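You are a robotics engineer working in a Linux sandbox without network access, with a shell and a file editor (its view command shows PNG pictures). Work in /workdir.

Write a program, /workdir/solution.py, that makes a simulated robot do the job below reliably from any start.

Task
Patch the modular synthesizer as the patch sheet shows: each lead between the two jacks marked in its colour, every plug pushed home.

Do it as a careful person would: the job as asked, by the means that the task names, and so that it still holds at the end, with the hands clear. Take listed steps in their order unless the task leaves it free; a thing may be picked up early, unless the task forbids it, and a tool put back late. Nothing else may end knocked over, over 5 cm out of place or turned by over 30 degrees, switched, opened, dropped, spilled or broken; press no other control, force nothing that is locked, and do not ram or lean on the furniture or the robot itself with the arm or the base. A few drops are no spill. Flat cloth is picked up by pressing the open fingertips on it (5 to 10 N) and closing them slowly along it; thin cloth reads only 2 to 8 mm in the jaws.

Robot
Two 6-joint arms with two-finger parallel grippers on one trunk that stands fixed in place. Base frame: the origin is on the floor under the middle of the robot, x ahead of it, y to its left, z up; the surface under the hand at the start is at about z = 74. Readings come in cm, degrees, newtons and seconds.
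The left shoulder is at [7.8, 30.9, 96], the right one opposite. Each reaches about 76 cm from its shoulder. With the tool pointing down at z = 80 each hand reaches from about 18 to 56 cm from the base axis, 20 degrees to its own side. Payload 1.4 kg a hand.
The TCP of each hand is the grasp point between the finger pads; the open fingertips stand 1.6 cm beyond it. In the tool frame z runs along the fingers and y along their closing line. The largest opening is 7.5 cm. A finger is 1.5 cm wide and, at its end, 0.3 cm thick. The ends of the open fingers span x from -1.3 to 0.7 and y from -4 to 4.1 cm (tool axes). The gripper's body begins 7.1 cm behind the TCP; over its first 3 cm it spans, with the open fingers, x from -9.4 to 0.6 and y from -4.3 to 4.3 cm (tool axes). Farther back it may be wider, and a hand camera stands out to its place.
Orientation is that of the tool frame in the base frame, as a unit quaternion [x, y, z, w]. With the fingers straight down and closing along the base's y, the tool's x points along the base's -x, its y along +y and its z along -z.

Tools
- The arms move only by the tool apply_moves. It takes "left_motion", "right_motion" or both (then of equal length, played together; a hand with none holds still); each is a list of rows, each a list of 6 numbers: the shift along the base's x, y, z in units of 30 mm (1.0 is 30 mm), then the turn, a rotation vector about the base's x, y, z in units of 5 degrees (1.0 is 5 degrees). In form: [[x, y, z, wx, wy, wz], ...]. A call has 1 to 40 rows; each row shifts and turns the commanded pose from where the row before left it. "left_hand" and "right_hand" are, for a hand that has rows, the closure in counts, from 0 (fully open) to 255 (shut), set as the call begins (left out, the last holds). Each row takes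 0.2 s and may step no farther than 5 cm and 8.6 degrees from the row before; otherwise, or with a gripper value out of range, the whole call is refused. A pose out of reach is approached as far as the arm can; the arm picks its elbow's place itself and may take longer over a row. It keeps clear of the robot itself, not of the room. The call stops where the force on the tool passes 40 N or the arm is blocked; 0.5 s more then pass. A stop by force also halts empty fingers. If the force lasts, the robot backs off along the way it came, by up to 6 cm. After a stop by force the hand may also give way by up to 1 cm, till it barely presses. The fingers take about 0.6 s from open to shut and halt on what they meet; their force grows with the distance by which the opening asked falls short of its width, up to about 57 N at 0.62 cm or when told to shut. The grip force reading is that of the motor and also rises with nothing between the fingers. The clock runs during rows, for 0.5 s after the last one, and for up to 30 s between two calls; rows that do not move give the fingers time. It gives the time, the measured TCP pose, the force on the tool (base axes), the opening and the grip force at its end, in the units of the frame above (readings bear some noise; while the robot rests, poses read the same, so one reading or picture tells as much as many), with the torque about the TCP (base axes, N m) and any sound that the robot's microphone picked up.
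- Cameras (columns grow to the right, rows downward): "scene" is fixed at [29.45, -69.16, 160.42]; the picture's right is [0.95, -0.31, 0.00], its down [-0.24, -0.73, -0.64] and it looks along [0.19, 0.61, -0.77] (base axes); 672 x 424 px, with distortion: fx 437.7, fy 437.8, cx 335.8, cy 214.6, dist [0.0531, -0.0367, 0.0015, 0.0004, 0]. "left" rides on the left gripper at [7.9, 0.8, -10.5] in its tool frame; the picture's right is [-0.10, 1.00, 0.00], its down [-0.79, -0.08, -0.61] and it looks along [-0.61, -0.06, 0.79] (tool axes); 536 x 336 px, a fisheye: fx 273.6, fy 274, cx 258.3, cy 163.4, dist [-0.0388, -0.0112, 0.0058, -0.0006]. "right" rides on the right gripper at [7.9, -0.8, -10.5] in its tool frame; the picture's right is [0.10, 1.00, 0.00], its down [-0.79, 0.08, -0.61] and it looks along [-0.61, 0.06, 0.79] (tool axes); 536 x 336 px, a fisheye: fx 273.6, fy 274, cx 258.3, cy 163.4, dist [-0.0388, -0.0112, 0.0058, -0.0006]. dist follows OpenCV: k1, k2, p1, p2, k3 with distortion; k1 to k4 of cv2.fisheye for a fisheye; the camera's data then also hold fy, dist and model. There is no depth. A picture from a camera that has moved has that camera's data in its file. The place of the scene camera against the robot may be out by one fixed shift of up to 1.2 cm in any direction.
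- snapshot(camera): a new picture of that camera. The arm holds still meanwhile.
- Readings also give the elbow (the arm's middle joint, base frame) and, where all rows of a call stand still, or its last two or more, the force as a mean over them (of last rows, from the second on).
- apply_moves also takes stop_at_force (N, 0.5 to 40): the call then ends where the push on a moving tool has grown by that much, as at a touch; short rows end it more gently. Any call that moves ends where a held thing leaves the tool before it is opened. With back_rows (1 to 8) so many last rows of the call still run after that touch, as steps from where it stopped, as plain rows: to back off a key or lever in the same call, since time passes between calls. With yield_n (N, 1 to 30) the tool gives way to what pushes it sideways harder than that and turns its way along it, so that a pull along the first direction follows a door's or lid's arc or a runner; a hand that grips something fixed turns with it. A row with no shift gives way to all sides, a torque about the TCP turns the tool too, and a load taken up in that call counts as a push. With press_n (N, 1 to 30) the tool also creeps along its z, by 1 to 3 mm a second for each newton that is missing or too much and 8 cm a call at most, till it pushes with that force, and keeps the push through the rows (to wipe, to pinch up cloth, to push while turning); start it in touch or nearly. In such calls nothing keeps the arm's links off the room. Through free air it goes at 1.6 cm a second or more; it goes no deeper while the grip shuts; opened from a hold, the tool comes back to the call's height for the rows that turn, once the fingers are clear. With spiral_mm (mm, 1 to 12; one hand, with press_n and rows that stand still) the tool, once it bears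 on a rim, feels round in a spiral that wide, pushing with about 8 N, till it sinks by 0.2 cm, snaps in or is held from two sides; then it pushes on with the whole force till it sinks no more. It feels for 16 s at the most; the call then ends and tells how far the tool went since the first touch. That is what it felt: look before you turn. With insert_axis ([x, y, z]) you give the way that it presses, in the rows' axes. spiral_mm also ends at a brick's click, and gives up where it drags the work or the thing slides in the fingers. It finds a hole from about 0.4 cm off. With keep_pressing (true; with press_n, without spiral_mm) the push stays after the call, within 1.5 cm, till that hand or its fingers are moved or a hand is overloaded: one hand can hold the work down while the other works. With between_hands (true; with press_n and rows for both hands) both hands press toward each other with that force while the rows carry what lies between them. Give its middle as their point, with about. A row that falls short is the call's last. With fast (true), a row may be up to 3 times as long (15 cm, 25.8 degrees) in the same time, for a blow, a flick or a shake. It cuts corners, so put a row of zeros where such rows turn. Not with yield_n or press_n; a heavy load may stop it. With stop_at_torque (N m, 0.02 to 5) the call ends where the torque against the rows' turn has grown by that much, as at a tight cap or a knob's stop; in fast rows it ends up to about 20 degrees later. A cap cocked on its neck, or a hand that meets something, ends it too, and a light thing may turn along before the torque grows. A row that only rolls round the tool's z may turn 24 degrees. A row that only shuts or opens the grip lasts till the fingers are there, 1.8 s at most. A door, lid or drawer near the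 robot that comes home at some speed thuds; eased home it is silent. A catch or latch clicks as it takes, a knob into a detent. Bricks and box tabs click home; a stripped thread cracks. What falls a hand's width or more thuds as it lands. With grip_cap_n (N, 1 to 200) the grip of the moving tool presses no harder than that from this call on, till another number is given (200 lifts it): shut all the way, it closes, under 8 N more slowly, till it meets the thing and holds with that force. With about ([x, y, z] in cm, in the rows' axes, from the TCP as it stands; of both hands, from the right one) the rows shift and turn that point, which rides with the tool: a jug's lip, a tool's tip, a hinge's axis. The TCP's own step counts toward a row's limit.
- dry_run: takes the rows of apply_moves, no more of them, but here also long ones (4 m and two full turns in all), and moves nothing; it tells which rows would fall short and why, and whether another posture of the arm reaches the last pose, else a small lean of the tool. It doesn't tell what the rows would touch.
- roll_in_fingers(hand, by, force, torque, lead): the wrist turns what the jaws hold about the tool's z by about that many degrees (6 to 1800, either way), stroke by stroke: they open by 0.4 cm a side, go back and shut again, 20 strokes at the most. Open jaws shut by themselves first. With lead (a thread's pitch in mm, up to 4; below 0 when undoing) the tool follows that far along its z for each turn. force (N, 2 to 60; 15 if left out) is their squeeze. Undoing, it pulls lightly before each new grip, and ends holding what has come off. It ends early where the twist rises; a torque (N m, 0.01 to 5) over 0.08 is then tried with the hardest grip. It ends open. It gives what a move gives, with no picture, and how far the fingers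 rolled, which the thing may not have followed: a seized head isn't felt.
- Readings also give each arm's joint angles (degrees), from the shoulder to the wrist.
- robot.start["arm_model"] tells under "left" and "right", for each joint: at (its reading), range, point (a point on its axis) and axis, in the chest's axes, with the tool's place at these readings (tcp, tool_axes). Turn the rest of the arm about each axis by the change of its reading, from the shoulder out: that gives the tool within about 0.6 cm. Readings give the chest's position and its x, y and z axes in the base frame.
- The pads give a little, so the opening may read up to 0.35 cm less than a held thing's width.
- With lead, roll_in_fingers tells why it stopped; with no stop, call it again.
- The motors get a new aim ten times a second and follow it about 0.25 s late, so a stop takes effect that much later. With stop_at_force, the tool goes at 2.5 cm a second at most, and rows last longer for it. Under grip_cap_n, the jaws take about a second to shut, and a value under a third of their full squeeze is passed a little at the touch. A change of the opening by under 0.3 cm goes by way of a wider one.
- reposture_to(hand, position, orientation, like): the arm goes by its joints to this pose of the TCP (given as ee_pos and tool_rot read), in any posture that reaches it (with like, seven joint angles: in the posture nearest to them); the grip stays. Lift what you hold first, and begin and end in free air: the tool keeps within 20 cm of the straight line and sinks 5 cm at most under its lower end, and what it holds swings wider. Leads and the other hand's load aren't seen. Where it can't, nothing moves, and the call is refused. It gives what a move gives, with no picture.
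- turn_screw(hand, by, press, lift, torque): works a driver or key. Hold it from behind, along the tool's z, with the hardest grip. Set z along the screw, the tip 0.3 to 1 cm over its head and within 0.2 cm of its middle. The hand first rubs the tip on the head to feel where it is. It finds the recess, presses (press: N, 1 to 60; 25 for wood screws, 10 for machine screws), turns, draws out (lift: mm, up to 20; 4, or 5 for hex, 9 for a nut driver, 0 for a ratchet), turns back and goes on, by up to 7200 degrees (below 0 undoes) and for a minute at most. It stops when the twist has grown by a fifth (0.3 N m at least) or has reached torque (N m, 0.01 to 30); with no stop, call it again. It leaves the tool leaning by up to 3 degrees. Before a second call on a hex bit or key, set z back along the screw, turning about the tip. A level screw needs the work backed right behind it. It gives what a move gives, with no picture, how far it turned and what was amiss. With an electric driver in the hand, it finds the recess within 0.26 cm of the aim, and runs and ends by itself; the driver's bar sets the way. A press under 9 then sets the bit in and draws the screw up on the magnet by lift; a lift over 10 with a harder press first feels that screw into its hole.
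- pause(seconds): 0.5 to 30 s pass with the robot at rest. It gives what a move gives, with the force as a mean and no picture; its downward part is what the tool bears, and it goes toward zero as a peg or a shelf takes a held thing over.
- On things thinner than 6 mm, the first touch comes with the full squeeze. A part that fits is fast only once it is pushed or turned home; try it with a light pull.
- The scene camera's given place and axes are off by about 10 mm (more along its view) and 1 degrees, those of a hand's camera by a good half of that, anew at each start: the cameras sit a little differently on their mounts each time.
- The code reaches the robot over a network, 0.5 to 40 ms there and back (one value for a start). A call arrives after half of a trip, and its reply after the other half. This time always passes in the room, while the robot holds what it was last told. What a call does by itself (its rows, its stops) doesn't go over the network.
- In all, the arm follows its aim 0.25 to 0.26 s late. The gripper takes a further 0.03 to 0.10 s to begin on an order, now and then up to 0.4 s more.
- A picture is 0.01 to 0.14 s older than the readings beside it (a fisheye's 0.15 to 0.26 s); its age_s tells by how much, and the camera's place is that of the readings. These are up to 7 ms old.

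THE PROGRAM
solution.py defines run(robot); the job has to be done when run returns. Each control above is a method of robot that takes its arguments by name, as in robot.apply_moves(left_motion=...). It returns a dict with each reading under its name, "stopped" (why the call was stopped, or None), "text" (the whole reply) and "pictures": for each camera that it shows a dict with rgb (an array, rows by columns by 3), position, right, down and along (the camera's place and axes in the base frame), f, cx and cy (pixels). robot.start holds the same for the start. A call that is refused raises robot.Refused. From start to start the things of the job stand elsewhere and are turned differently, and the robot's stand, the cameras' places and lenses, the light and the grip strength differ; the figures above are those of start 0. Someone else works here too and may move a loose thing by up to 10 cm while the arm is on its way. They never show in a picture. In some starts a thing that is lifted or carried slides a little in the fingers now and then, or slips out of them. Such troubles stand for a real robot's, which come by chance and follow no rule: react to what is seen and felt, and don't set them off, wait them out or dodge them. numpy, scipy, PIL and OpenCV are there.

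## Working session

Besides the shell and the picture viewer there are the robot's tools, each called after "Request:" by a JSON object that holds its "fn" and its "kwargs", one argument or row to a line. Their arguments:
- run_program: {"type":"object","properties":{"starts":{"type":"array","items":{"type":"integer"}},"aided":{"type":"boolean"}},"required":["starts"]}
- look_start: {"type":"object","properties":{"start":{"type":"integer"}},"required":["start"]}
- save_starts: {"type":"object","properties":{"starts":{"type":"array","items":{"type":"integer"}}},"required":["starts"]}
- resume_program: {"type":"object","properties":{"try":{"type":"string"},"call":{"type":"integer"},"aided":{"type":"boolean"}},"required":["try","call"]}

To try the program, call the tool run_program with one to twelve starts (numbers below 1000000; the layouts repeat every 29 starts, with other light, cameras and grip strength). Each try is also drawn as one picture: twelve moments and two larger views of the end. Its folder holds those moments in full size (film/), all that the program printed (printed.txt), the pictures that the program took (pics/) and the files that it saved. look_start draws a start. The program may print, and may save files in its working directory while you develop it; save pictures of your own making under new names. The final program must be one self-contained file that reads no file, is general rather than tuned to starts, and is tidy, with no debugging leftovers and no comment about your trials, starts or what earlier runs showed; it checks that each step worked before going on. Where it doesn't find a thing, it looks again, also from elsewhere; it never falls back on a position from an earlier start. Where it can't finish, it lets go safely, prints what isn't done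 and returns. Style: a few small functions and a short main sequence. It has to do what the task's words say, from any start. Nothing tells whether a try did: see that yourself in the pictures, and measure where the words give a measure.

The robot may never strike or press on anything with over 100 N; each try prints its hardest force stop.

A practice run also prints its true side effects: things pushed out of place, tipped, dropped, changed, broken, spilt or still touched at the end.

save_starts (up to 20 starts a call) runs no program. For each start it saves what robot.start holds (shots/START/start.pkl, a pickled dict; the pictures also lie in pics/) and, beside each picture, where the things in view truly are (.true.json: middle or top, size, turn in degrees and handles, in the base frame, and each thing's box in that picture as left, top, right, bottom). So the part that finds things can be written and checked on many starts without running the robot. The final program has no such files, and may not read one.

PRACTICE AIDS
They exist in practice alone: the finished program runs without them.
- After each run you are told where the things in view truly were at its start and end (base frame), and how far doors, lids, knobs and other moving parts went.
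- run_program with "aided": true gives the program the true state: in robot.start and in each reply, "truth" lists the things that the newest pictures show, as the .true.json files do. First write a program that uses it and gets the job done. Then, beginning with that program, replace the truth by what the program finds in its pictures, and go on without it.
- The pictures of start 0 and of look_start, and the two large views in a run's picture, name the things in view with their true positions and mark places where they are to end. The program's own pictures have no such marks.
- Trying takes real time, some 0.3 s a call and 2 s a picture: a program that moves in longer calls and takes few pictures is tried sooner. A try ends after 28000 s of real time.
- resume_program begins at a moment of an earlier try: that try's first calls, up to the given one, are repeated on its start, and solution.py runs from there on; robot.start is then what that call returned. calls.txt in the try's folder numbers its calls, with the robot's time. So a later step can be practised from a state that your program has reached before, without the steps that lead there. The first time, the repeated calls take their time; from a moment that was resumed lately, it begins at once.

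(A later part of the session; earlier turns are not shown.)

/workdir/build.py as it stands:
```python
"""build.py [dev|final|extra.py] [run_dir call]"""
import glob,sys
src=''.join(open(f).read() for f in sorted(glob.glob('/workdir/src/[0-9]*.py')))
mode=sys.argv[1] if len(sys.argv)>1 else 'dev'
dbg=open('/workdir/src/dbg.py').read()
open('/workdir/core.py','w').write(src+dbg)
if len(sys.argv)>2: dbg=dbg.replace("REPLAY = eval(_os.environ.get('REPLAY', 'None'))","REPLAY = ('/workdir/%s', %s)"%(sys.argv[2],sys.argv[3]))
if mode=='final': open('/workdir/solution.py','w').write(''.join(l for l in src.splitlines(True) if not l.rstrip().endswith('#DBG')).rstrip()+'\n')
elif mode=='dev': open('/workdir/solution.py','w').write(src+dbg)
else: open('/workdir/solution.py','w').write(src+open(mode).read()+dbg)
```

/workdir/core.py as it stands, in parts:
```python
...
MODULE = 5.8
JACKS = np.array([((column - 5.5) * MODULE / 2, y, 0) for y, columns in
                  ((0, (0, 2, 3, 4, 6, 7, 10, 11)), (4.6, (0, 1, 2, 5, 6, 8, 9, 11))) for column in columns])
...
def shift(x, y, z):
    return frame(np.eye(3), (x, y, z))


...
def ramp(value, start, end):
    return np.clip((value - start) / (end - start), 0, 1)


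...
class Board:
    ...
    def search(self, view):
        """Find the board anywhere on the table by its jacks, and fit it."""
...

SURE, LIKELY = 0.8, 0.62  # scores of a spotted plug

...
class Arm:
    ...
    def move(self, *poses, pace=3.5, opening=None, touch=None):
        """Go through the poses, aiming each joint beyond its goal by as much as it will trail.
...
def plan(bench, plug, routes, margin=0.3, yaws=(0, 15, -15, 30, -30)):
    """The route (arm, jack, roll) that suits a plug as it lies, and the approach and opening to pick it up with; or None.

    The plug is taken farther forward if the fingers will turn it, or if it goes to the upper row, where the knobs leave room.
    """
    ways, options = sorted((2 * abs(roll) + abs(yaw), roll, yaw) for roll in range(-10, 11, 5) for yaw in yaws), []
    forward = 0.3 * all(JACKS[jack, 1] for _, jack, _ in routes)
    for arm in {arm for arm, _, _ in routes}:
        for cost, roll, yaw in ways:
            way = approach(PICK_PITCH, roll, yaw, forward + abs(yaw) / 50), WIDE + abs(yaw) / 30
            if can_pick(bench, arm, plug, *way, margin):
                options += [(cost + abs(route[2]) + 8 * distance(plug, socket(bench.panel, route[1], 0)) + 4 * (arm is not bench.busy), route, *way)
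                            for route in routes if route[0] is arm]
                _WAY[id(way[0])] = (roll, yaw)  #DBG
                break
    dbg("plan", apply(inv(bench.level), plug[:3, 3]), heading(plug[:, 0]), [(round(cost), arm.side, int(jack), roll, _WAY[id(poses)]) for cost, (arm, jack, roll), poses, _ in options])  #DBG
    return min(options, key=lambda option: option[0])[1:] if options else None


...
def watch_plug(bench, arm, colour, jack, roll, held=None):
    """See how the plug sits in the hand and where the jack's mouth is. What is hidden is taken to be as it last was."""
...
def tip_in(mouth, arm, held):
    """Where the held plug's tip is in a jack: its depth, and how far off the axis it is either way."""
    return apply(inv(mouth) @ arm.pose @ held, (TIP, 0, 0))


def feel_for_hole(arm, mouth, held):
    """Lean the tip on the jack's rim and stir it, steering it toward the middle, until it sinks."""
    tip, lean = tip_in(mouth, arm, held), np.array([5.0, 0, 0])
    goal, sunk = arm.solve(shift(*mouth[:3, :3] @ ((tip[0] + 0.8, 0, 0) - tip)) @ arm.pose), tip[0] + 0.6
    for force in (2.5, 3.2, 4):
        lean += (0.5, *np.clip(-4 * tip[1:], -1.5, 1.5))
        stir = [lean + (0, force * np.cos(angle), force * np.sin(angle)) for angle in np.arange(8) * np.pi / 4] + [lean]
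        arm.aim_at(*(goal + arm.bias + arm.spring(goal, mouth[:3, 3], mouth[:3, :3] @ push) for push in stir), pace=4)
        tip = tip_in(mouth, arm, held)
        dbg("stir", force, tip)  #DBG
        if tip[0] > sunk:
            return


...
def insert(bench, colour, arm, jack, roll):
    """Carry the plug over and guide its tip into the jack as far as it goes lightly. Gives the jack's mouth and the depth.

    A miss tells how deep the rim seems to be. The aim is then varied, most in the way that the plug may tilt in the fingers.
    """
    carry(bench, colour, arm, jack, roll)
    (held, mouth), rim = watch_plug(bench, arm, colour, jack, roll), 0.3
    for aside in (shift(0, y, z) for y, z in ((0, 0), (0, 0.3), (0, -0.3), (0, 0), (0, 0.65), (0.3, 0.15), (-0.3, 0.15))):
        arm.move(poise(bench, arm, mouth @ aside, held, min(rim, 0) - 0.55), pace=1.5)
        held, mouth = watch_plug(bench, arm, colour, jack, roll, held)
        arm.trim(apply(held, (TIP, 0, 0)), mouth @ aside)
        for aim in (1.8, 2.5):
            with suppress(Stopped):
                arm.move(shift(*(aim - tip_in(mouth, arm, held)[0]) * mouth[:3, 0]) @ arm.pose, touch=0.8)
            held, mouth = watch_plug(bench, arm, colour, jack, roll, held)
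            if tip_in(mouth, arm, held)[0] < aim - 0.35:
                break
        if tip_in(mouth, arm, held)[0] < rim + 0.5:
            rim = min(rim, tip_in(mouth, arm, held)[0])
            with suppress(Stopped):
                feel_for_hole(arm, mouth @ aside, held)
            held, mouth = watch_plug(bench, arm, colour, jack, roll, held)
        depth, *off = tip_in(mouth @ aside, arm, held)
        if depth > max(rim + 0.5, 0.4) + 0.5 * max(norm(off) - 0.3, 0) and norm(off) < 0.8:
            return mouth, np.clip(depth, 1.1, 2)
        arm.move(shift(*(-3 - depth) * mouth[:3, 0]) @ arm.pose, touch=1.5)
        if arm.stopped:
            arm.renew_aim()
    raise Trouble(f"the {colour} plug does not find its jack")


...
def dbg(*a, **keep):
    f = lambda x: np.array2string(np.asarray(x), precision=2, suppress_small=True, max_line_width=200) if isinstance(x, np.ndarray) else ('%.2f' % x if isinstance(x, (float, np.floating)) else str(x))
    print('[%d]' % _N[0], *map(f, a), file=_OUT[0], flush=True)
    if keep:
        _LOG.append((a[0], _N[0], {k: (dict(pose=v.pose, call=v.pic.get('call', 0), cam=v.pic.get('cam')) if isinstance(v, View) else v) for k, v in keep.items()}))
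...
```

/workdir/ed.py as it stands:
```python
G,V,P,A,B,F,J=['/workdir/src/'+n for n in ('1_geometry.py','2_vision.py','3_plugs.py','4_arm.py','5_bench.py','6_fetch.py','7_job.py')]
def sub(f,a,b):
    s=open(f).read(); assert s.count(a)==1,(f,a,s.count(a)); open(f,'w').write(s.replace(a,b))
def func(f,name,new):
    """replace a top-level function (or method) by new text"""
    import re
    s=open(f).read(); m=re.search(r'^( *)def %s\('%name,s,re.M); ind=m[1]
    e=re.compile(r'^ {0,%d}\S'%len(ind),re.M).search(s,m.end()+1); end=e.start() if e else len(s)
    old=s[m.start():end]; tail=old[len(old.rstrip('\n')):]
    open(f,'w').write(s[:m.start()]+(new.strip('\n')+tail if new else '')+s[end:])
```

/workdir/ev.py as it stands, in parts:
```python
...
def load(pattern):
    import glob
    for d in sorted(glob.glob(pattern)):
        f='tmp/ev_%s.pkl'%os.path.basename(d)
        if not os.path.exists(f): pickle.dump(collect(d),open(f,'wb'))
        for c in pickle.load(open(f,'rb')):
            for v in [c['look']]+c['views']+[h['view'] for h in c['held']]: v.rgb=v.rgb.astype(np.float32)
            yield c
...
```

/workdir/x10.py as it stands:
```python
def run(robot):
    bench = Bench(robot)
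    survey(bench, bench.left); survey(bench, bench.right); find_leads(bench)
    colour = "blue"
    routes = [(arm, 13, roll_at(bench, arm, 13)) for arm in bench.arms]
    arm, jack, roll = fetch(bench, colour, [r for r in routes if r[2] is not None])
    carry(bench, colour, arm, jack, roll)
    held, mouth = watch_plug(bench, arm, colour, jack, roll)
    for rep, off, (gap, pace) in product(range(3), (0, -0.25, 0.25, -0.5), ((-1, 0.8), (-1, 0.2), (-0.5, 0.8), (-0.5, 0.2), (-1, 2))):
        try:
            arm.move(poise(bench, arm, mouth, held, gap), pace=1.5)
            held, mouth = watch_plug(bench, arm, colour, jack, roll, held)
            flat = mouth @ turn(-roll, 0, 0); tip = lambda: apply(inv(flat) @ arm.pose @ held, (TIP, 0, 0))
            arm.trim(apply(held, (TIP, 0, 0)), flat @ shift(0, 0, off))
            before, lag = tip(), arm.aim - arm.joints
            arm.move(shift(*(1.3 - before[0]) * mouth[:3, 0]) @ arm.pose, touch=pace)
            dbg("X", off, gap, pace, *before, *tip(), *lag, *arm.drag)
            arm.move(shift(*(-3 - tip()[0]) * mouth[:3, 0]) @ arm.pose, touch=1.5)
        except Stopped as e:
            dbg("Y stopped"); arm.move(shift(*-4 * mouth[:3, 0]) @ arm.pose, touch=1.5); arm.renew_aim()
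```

```bash
cd /workdir; cat > t58.py <<'E'
"""first pecks: state before and after"""
import re,glob,sys,numpy as np
np.set_printoptions(precision=2,suppress=True,linewidth=200)
for pat in sys.argv[1:]:
  R=[]
  for d in sorted(glob.glob(pat)):
    if d.endswith('029_start12'): continue
    L=[l for l in open(d+'/dbg.txt') if re.search(r'\] +(held|trim|move|stir|try|poise)',l)]
    for i,l in enumerate(L):
        if '] poise' in l and i+8<len(L) and '] held' in L[i+2] and '] try' in L[i+3]:
            V=lambda l,k:np.array(re.findall(r'\[([^\]]*)\]',l)[k].split(),float)
            lean=int(L[i+3].split()[-1]); j=i+6; T=[]
            while 'trim' in L[j]: T.append(V(L[j],1)); j+=1
            if 'held' not in L[i+5] or 'held' not in L[j+1]: continue
            before,after=V(L[i+5],-1),V(L[j+1],-1)
            R.append([lean,before[0],*T[0],len(T),norm:=np.hypot(*T[-1]),*after,V(L[i+5],1)[0],V(L[j],1)[0]])
  R=np.array(R); hit=R[:,6]>.55
  print(pat,len(R),'hit',hit.mean().round(2)); print('   lean gap off0y off0z ntrim final | after d y z | along x')
  print('hit ',R[hit].mean(0),'\n    ',R[hit].std(0)); print('miss',R[~hit].mean(0),'\n    ',R[~hit].std(0))
  for lo,hi in ((-2,-.9),(-.9,-.65),(-.65,-.5),(-.5,-.38),(-.38,1)):
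      m=(R[:,1]>=lo)&(R[:,1]<hi)
      if m.any(): print('  gap',lo,hi,m.sum(),hit[m].mean().round(2))
  for le in (0,2,4,6,8): 
      m=R[:,0]==le
      if m.any(): print('  lean',le,m.sum(),hit[m].mean().round(2),'miss yz',R[m&~hit,7:9].mean(0) if (m&~hit).any() else '','hit yz',R[m&hit,6:9].mean(0))
E
python3 t58.py 'runs/029_*' 'runs/02[346]_*'
```

```text
runs/029_* 132 hit 0.73
   lean gap off0y off0z ntrim final | after d y z | along x
hit  [ 2.25 -0.49 -0.04  0.07  3.55  0.07  1.04  0.    0.03  0.84 40.81] 
     [2.31 0.18 0.14 0.14 1.41 0.06 0.2  0.07 0.05 0.44 5.43]
miss [ 2.72 -0.51 -0.04  0.07  3.17  0.07  0.07 -0.04  0.05  0.88 39.05] 
     [2.36 0.18 0.16 0.1  1.46 0.04 0.13 0.21 0.3  0.4  6.32]
  gap -2 -0.9 1 1.0
  gap -0.9 -0.65 12 0.58
  gap -0.65 -0.5 55 0.71
  gap -0.5 -0.38 42 0.79
  gap -0.38 1 22 0.73
  lean 0 51 0.73 miss yz [-0.03  0.2 ] hit yz [1.15 0.01 0.01]
  lean 2 29 0.93 miss yz [0.16 0.4 ] hit yz [1.05 0.02 0.03]
  lean 4 32 0.59 miss yz [-0.06 -0.05] hit yz [0.92 0.01 0.04]
  lean 6 17 0.59 miss yz [-0.07 -0.17] hit yz [ 0.83 -0.03  0.06]
  lean 8 2 1.0 miss yz  hit yz [ 0.91 -0.04  0.08]
runs/02[346]_* 136 hit 0.72
   lean gap off0y off0z ntrim final | after d y z | along x
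hit  [ 1.   -0.93 -0.07  0.11  3.41  0.08  1.07  0.04  0.02  0.43 41.11] 
     [1.55 0.33 0.15 0.15 1.36 0.08 0.27 0.19 0.11 0.48 7.32]
miss [ 2.58 -0.95 -0.03  0.1   3.58  0.07  0.05 -0.04  0.04  0.54 42.5 ] 
     [1.94 0.21 0.2  0.21 1.39 0.04 0.15 0.32 0.3  0.32 7.85]
  gap -2 -0.9 68 0.66
  gap -0.9 -0.65 59 0.78
  gap -0.65 -0.5 3 1.0
  gap -0.5 -0.38 1 0.0
  gap -0.38 1 3 0.67
  lean 0 75 0.87 miss yz [-0.14  0.18] hit yz [1.12 0.05 0.01]
  lean 2 29 0.62 miss yz [ 0.02 -0.05] hit yz [1.07 0.03 0.02]
  lean 4 27 0.52 miss yz [-0.07  0.01] hit yz [0.88 0.02 0.04]
  lean 6 5 0.2 miss yz [0.1  0.08] hit yz [0.66 0.16 0.24]
```

```bash
cd /workdir
python3 - <<'E'
import pickle,numpy as np
out=pickle.load(open('/workdir/tmp/spots.pkl','rb'))
g=[o for o in out if o[6]<2.5]; print(len(g),np.percentile([o[5] for o in g],[0,1,5,25,50]).round(2))
for o in out:
    if (o[6]>=2.5 and o[5]>.76 and not (o[2]=='orange' and o[5]>.9)) or (o[6]<2.5 and o[5]<.85): print('FALSE' if o[6]>=2.5 else 'true ',o[0],o[1],o[2],'%.2f %.2f -> %.2f d%.1f'%o[3:7],o[7].round(1),round(o[8]))
E
diff <(cat src_029/[0-9]*.py) <(cat src/[0-9]*.py) | grep -c '^[<>]'
```

```text
244 [0.8  0.92 0.95 0.97 0.97]
FALSE 029_start12 10 blue 1.00 0.96 -> 0.97 d4.8 [ -1.6 -33.3  75.6] 1
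FALSE 029_start12 10 purple 1.00 0.96 -> 0.97 d5.1 [ -2.8 -50.1  75.6] 0
FALSE 029_start12 13 green 0.69 0.88 -> 0.82 d14.2 [-3.8 46.  75.6] -178
FALSE 029_start12 77 purple 1.00 0.96 -> 0.97 d5.1 [ -2.8 -50.1  75.6] 0
FALSE 029_start12 180 purple 1.00 0.94 -> 0.96 d5.2 [ -3.7 -46.9  75.6] 39
FALSE 029_start12 180 purple 0.77 0.87 -> 0.84 d5.1 [ -5.2 -42.9  75.6] -180
FALSE 029_start12 194 purple 1.00 0.96 -> 0.97 d5.1 [ -3.8 -46.6  75.6] 23
FALSE 029_start12 310 purple 0.98 0.96 -> 0.97 d5.1 [ -3.  -48.3  75.6] 71
FALSE 029_start12 426 purple 0.97 0.91 -> 0.93 d5.1 [ -2.8 -48.8  75.6] 99
FALSE 029_start12 539 purple 0.94 0.89 -> 0.90 d5.0 [ -3.2 -48.6  75.6] 113
FALSE 029_start12 541 purple 0.99 0.94 -> 0.95 d5.1 [-11.5 -41.3  75.6] 55
FALSE 029_start12 541 purple 0.90 0.92 -> 0.91 d4.9 [ -3.4 -48.5  75.6] 114
FALSE 029_start12 640 purple 0.99 0.93 -> 0.95 d4.9 [-6.8 -8.6 74.7] 51
FALSE 029_start12 640 purple 0.99 0.96 -> 0.97 d5.2 [ -7.4 -41.9  75.6] 0
FALSE 029_start12 653 purple 1.00 0.96 -> 0.97 d5.1 [ -7.4 -41.9  75.6] 0
FALSE 029_start12 653 purple 0.99 0.93 -> 0.95 d4.8 [-6.8 -8.6 74.7] 51
FALSE 029_start12 666 purple 1.00 0.96 -> 0.98 d5.1 [ -7.4 -41.8  75.6] 0
FALSE 029_start12 666 purple 0.99 0.93 -> 0.95 d4.8 [-6.7 -8.5 74.7] 51
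FALSE 029_start12 675 blue 1.00 0.96 -> 0.97 d4.8 [ -1.5 -33.2  75.6] -1
FALSE 029_start12 715 blue 1.00 0.89 -> 0.92 d4.8 [ -0.1 -25.6  75.6] -11
FALSE 029_start12 715 blue 0.80 0.75 -> 0.77 d6.1 [ 0.  -4.3 74.7] -149
FALSE 029_start12 728 blue 1.00 0.91 -> 0.93 d4.9 [ -0.1 -25.6  75.6] -11
FALSE 029_start12 728 blue 0.80 0.78 -> 0.78 d6.3 [-0.1 -4.2 74.7] -149
FALSE 029_start12 741 blue 1.00 0.83 -> 0.88 d4.9 [ -0.1 -25.6  75.6] -11
FALSE 029_start12 741 blue 0.80 0.79 -> 0.80 d6.2 [-0.1 -4.3 74.7] -149
FALSE 029_start12 754 blue 1.00 0.84 -> 0.89 d4.8 [ -0.2 -25.5  75.6] -12
FALSE 029_start12 754 blue 0.82 0.75 -> 0.77 d6.1 [ 0.  -4.2 74.7] -149
FALSE 029_start12 756 blue 0.99 0.96 -> 0.97 d4.7 [ -0.4 -25.4  75.6] -11
FALSE 029_start12 756 blue 0.81 0.75 -> 0.77 d6.6 [  0.  -10.8  74.7] -157
FALSE 029_start12 759 blue 0.90 0.85 -> 0.86 d6.3 [ -2.2 -15.7  74.7] 9
FALSE 029_start12 762 blue 1.00 0.87 -> 0.91 d5.4 [ -0.  -26.1  75.6] -13
FALSE 029_start12 765 blue 0.80 0.84 -> 0.83 d6.1 [-0.3 -6.  74.7] -159
FALSE 029_start12 779 blue 1.00 0.84 -> 0.89 d5.0 [ -0.1 -25.7  75.6] -11
FALSE 029_start12 779 blue 0.82 0.80 -> 0.80 d6.1 [-0.  -4.4 74.7] -148
FALSE 029_start12 781 blue 0.99 0.96 -> 0.97 d4.6 [ -0.3 -25.4  75.6] -11
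FALSE 029_start12 781 blue 0.82 0.75 -> 0.77 d6.7 [ -0.1 -10.7  74.7] -158
FALSE 029_start12 784 blue 0.91 0.87 -> 0.88 d6.5 [ -2.4 -15.7  74.7] 10
FALSE 029_start12 787 blue 1.00 0.80 -> 0.86 d5.5 [  0.  -26.2  75.6] -12
FALSE 029_start12 790 blue 0.81 0.78 -> 0.79 d5.6 [ 0.3 -5.7 74.7] -158
FALSE 029_start12 804 blue 1.00 0.87 -> 0.91 d5.0 [ -0.1 -25.7  75.6] -11
FALSE 029_start12 806 blue 1.00 0.93 -> 0.95 d4.7 [ -0.4 -25.4  75.6] -11
FALSE 029_start12 806 blue 0.80 0.75 -> 0.77 d6.0 [  0.5 -10.5  74.7] -156
FALSE 029_start12 809 blue 0.90 0.80 -> 0.83 d6.3 [ -2.  -15.6  74.7] 9
FALSE 029_start12 812 blue 1.00 0.85 -> 0.89 d5.7 [ -0.1 -26.4  75.6] -12
FALSE 029_start12 814 blue 0.99 0.90 -> 0.93 d4.9 [ -0.3 -25.6  75.6] -12
FALSE 029_start12 1050 orange 0.68 0.96 -> 0.88 d99.0 [ -1.  -32.8  75.6] -78
FALSE 029_start12 1076 orange 0.72 0.96 -> 0.89 d99.0 [ -0.9 -32.7  75.6] -79
FALSE 029_start12 1091 orange 0.60 0.96 -> 0.85 d99.0 [ -1.  -32.7  75.6] -79
FALSE 029_start14 164 blue 0.60 0.86 -> 0.78 d12.1 [-7.8 -0.8 74.7] 40
FALSE 029_start16 13 green 1.00 0.96 -> 0.97 d2.6 [ 7.3 44.4 75.6] -2
FALSE 029_start16 43 yellow 0.68 0.90 -> 0.84 d11.5 [-9.4  0.9 74.7] -44
FALSE 029_start16 54 yellow 0.65 0.88 -> 0.81 d11.5 [-9.6  1.1 74.7] -45
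FALSE 029_start16 334 green 1.00 0.96 -> 0.97 d2.5 [ 7.3 44.4 75.6] -2
FALSE 029_start16 363 green 0.59 0.94 -> 0.83 d12.0 [-10.    0.8  74.7] -53
FALSE 029_start20 10 purple 0.99 0.96 -> 0.97 d3.1 [ -3.9 -43.5  75.6] -4
FALSE 029_start20 10 purple 0.98 0.94 -> 0.96 d2.9 [ -3.4 -39.3  75.6] -5
FALSE 029_start20 13 red 1.00 0.96 -> 0.97 d3.5 [ 6.5 36.6 75.6] -4
FALSE 029_start20 13 red 1.00 0.96 -> 0.97 d3.2 [ 6.  32.5 75.6] -4
FALSE 029_start20 13 yellow 1.00 0.96 -> 0.97 d2.7 [ 4.9 24.1 75.6] -4
FALSE 029_start20 13 yellow 1.00 0.96 -> 0.97 d3.0 [ 5.4 28.3 75.6] -4
FALSE 029_start20 13 green 1.00 0.94 -> 0.96 d3.8 [ 7.1 40.9 75.6] -4
FALSE 029_start20 13 green 1.00 0.91 -> 0.93 d4.0 [ 7.7 45.1 75.6] -4
FALSE 029_start20 15 yellow 1.00 0.96 -> 0.97 d3.0 [ 5.5 28.4 75.6] -4
FALSE 029_start20 15 yellow 1.00 0.96 -> 0.97 d2.7 [ 5.  24.2 75.6] -4
FALSE 029_start20 42 yellow 1.00 0.96 -> 0.97 d3.2 [ 6.4 27.3 75.6] 31
FALSE 029_start20 69 purple 0.99 0.96 -> 0.97 d3.1 [ -3.9 -43.6  75.6] -4
FALSE 029_start20 69 purple 0.99 0.94 -> 0.96 d2.9 [ -3.3 -39.4  75.6] -4
FALSE 029_start20 101 purple 1.00 0.96 -> 0.97 d2.7 [ -6.4 -35.8  75.6] -52
FALSE 029_start20 171 blue 0.62 0.86 -> 0.79 d12.6 [-9.9 -1.1 74.7] 40
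FALSE 029_start20 273 red 1.00 0.96 -> 0.97 d3.4 [ 6.5 36.8 75.6] -4
FALSE 029_start20 273 red 1.00 0.96 -> 0.97 d3.1 [ 5.9 32.6 75.6] -4
FALSE 029_start20 303 red 1.00 0.96 -> 0.97 d3.6 [ 6.9 34.6 75.6] 39
FALSE 029_start20 331 green 1.00 0.96 -> 0.97 d3.9 [ 7.2 40.8 75.6] -4
FALSE 029_start20 331 green 1.00 0.96 -> 0.97 d4.1 [ 7.8 45.  75.6] -4
FALSE 029_start20 370 green 1.00 0.96 -> 0.97 d2.9 [ 0.9 28.7 75.6] 59
FALSE 029_start20 370 green 0.61 0.90 -> 0.82 d14.7 [-13.3   1.7  74.7] -45
FALSE 029_start22 41 yellow 0.72 0.82 -> 0.79 d8.3 [-6.3  2.3 74.7] -59
FALSE 029_start9 47 yellow 0.80 0.86 -> 0.84 d10.0 [-8.1  1.8 74.7] -54
FALSE 029_start9 285 orange 0.77 0.83 -> 0.81 d99.0 [-2.  -8.6 74.7] 29
FALSE 029_start9 399 green 0.95 0.83 -> 0.87 d8.4 [-0.6 11.5 74.7] -21
true  029_start9 403 green 0.95 0.76 -> 0.81 d0.6 [-2.9 28.4 75.6] 67
FALSE 029_start9 450 green 0.80 0.75 -> 0.77 d7.7 [ 0.6 -5.7 74.7] 138
FALSE 029_start9 452 green 0.84 0.83 -> 0.83 d8.6 [-1.2 11.6 74.7] -20
true  029_start9 456 green 0.95 0.74 -> 0.80 d0.5 [-2.9 28.5 75.6] 68
FALSE 029_start93 13 green 0.73 0.87 -> 0.83 d14.0 [-4.7 44.6 75.6] -178
FALSE 029_start93 43 yellow 0.86 0.86 -> 0.86 d9.2 [-6.7  1.4 74.7] -50
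FALSE 029_start93 285 red 0.77 0.77 -> 0.77 d9.1 [-0.1  8.4 74.7] 154
FALSE 029_start93 401 green 0.74 0.87 -> 0.83 d13.3 [-4.  44.7 75.6] -178
31
```

```bash
cd /workdir; cat > t59.py <<'E'
"""depth after pecks and stirs against the estimated hold"""
import re,glob,numpy as np
R=[]
for d in sorted(glob.glob('runs/02[3469]_*')):
    if d.endswith(('029_start12','024_start97')): continue
    L=[l for l in open(d+'/dbg.txt') if re.search(r'\] +(held|trim|move|stir|try|poise)',l)]
    V=lambda l,k:np.array(re.findall(r'\[([^\]]*)\]',l)[k].split(),float)
    for i,l in enumerate(L[2:],2):
        if '] held' in l and 'move' in L[i-1] and 'trim' in L[i-2] and float(l.split()[2])>.6: R.append([V(l,1)[0],*V(l,-1)])
R=np.array(R)
for lo,hi in ((-2,-.3),(-.3,0),(0,.3),(.3,.6),(.6,.9),(.9,1.2),(1.2,3)):
    r=R[(R[:,0]>=lo)&(R[:,0]<hi)]; r=r[np.argsort(r[:,1])]
    print(lo,hi,len(r),' '.join('%.2f%s'%(x[1],'*' if np.hypot(*x[2:])>.25 else '') for x in r if .15<x[1]<.88), '| min %.2f max %.2f'%(r[0,1],r[-1,1]))
E
python3 t59.py
```

```text
-2 -0.3 12 0.17* 0.79* | min 0.11 max 1.80
-0.3 0 27 0.23 0.36* 0.62* 0.78 0.87 | min -0.21 max 1.86
0 0.3 41 0.18* 0.19* 0.21 0.27* 0.29* 0.84 | min -0.10 max 1.29
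0.3 0.6 75 0.20 0.26 0.28 0.76 0.79 0.79 0.83 0.86 | min -0.23 max 1.53
0.6 0.9 103 0.17 0.26 0.27 0.32 0.61 0.66* 0.66 0.69 0.70 0.71 0.73 0.74 0.78 0.80 0.81 0.84 0.86 0.86 0.87 | min -0.34 max 1.96
0.9 1.2 56 0.20 0.52 0.68 0.71 0.72 0.79 0.80 0.81 0.82 0.86 | min -0.27 max 1.17
1.2 3 33 0.28* 0.30 0.56 0.66* 0.72 0.79 0.83 0.84 | min -0.12 max 1.14
```

```bash
cd /workdir; cat > /tmp/e.py <<'E'
from ed import *
sub(P,'SURE, LIKELY = 0.8, 0.62','SURE, LIKELY = 0.87, 0.66')
sub(F,'''

    The plug is taken farther forward if the fingers will turn it, or if it goes to the upper row, where the knobs leave room.
    """''','"""')
sub(F,'''    forward = 0.3 * all(JACKS[jack, 1] for _, jack, _ in routes)
''','')
sub(F,'forward + abs(yaw) / 50)','0.3 if yaw else 0)')
sub(J,'''def feel_for_hole(''','''def has_entered(tip, rim):
    """Whether a tip is in its jack, given how deep the rim seems to be."""
    return norm(tip[1:]) < 0.8 and tip[0] > max(rim + 0.5, 0.4) + 0.2 * ramp(norm(tip[1:]), 0.2, 0.4)


def feel_for_hole(''')
sub(J,'''    (held, mouth), rim = watch_plug(bench, arm, colour, jack, roll), 0.3
''','''    held, mouth = watch_plug(bench, arm, colour, jack, roll)
    rim = 0.12 + 0.6 * max(-inv(held)[0, 3], 0)
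''')
sub(J,'''        if tip_in(mouth, arm, held)[0] < rim + 0.5:
''','''        if not has_entered(tip_in(mouth @ aside, arm, held), rim):
''')
sub(J,'''        depth, *off = tip_in(mouth @ aside, arm, held)
        if depth > max(rim + 0.5, 0.4) + 0.5 * max(norm(off) - 0.3, 0) and norm(off) < 0.8:
            return mouth, np.clip(depth, 1.1, 2)
        arm.move(shift(*(-3 - depth) * mouth[:3, 0]) @ arm.pose, touch=1.5)
''','''        tip = tip_in(mouth @ aside, arm, held)
        if has_entered(tip, rim):
            return mouth, np.clip(tip[0], 1.1, 2)
        arm.move(shift(*(-3 - tip[0]) * mouth[:3, 0]) @ arm.pose, touch=1.5)
''')
E
python3 /tmp/e.py; python3 build.py; cat rp.sh; ./rp.sh runs/029_start12 14; grep -E "marks|errors|places" tmp/rp/dbg.txt | cut -c1-200; cp -r src src_030
```

```text
#!/bin/bash
# rp.sh run N : offline replay with the present code
mkdir -p /workdir/tmp/rp; cd /workdir/tmp/rp; REPLAY="('/workdir/$1',$2)" python3 -c "
import sys; sys.path.insert(0,'/workdir')
import core
try: core.run(None)
except core.EndOfReplay: print('end')"
real time 9 s, cpu 9 s
end
[3]   marks 31
[3]   errors left [ 0.34 -0.76 -0.28 -2.39  1.61  0.06 -1.03  0.42 -0.23] miss [ 0.07  0.01  0.3  -0.85  3.76  0.17] chi 2.21
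[8]   marks 26
[8]   errors right [ 0.89 -0.31 -0.44 -2.73 -0.28  0.53 -0.83  0.17 -0.21] miss [-0.62 -1.69  0.28  3.17  1.83 -0.12] chi 2.07
[10]   marks 38
[10]   errors right [ 1.3  -0.17 -0.64 -2.62 -0.29  1.18 -0.54 -0.05 -0.09] miss [ 0.21 -0.1   0.1   0.13 -0.13 -0.41] chi 1.71
[13]   marks 37
[13]   errors left [-1.25 -0.49 -0.44 -2.33  1.   -0.98 -1.47 -0.11 -0.19] miss [-0.94 -0.35  0.15 -0.48  0.28  0.87] chi 6.50
[13] places {'red': [[3.0, 32.0], [4.0, 36.0]], 'orange': [[-2.0, -32.0], [-2.0, -36.0]], 'yellow': [[3.0, 24.0], [3.0, 28.0]], 'green': [[4.0, 41.0], [4.0, 45.0]], 'blue': [[-1.0, -23.0], [-2.0, -28.
```

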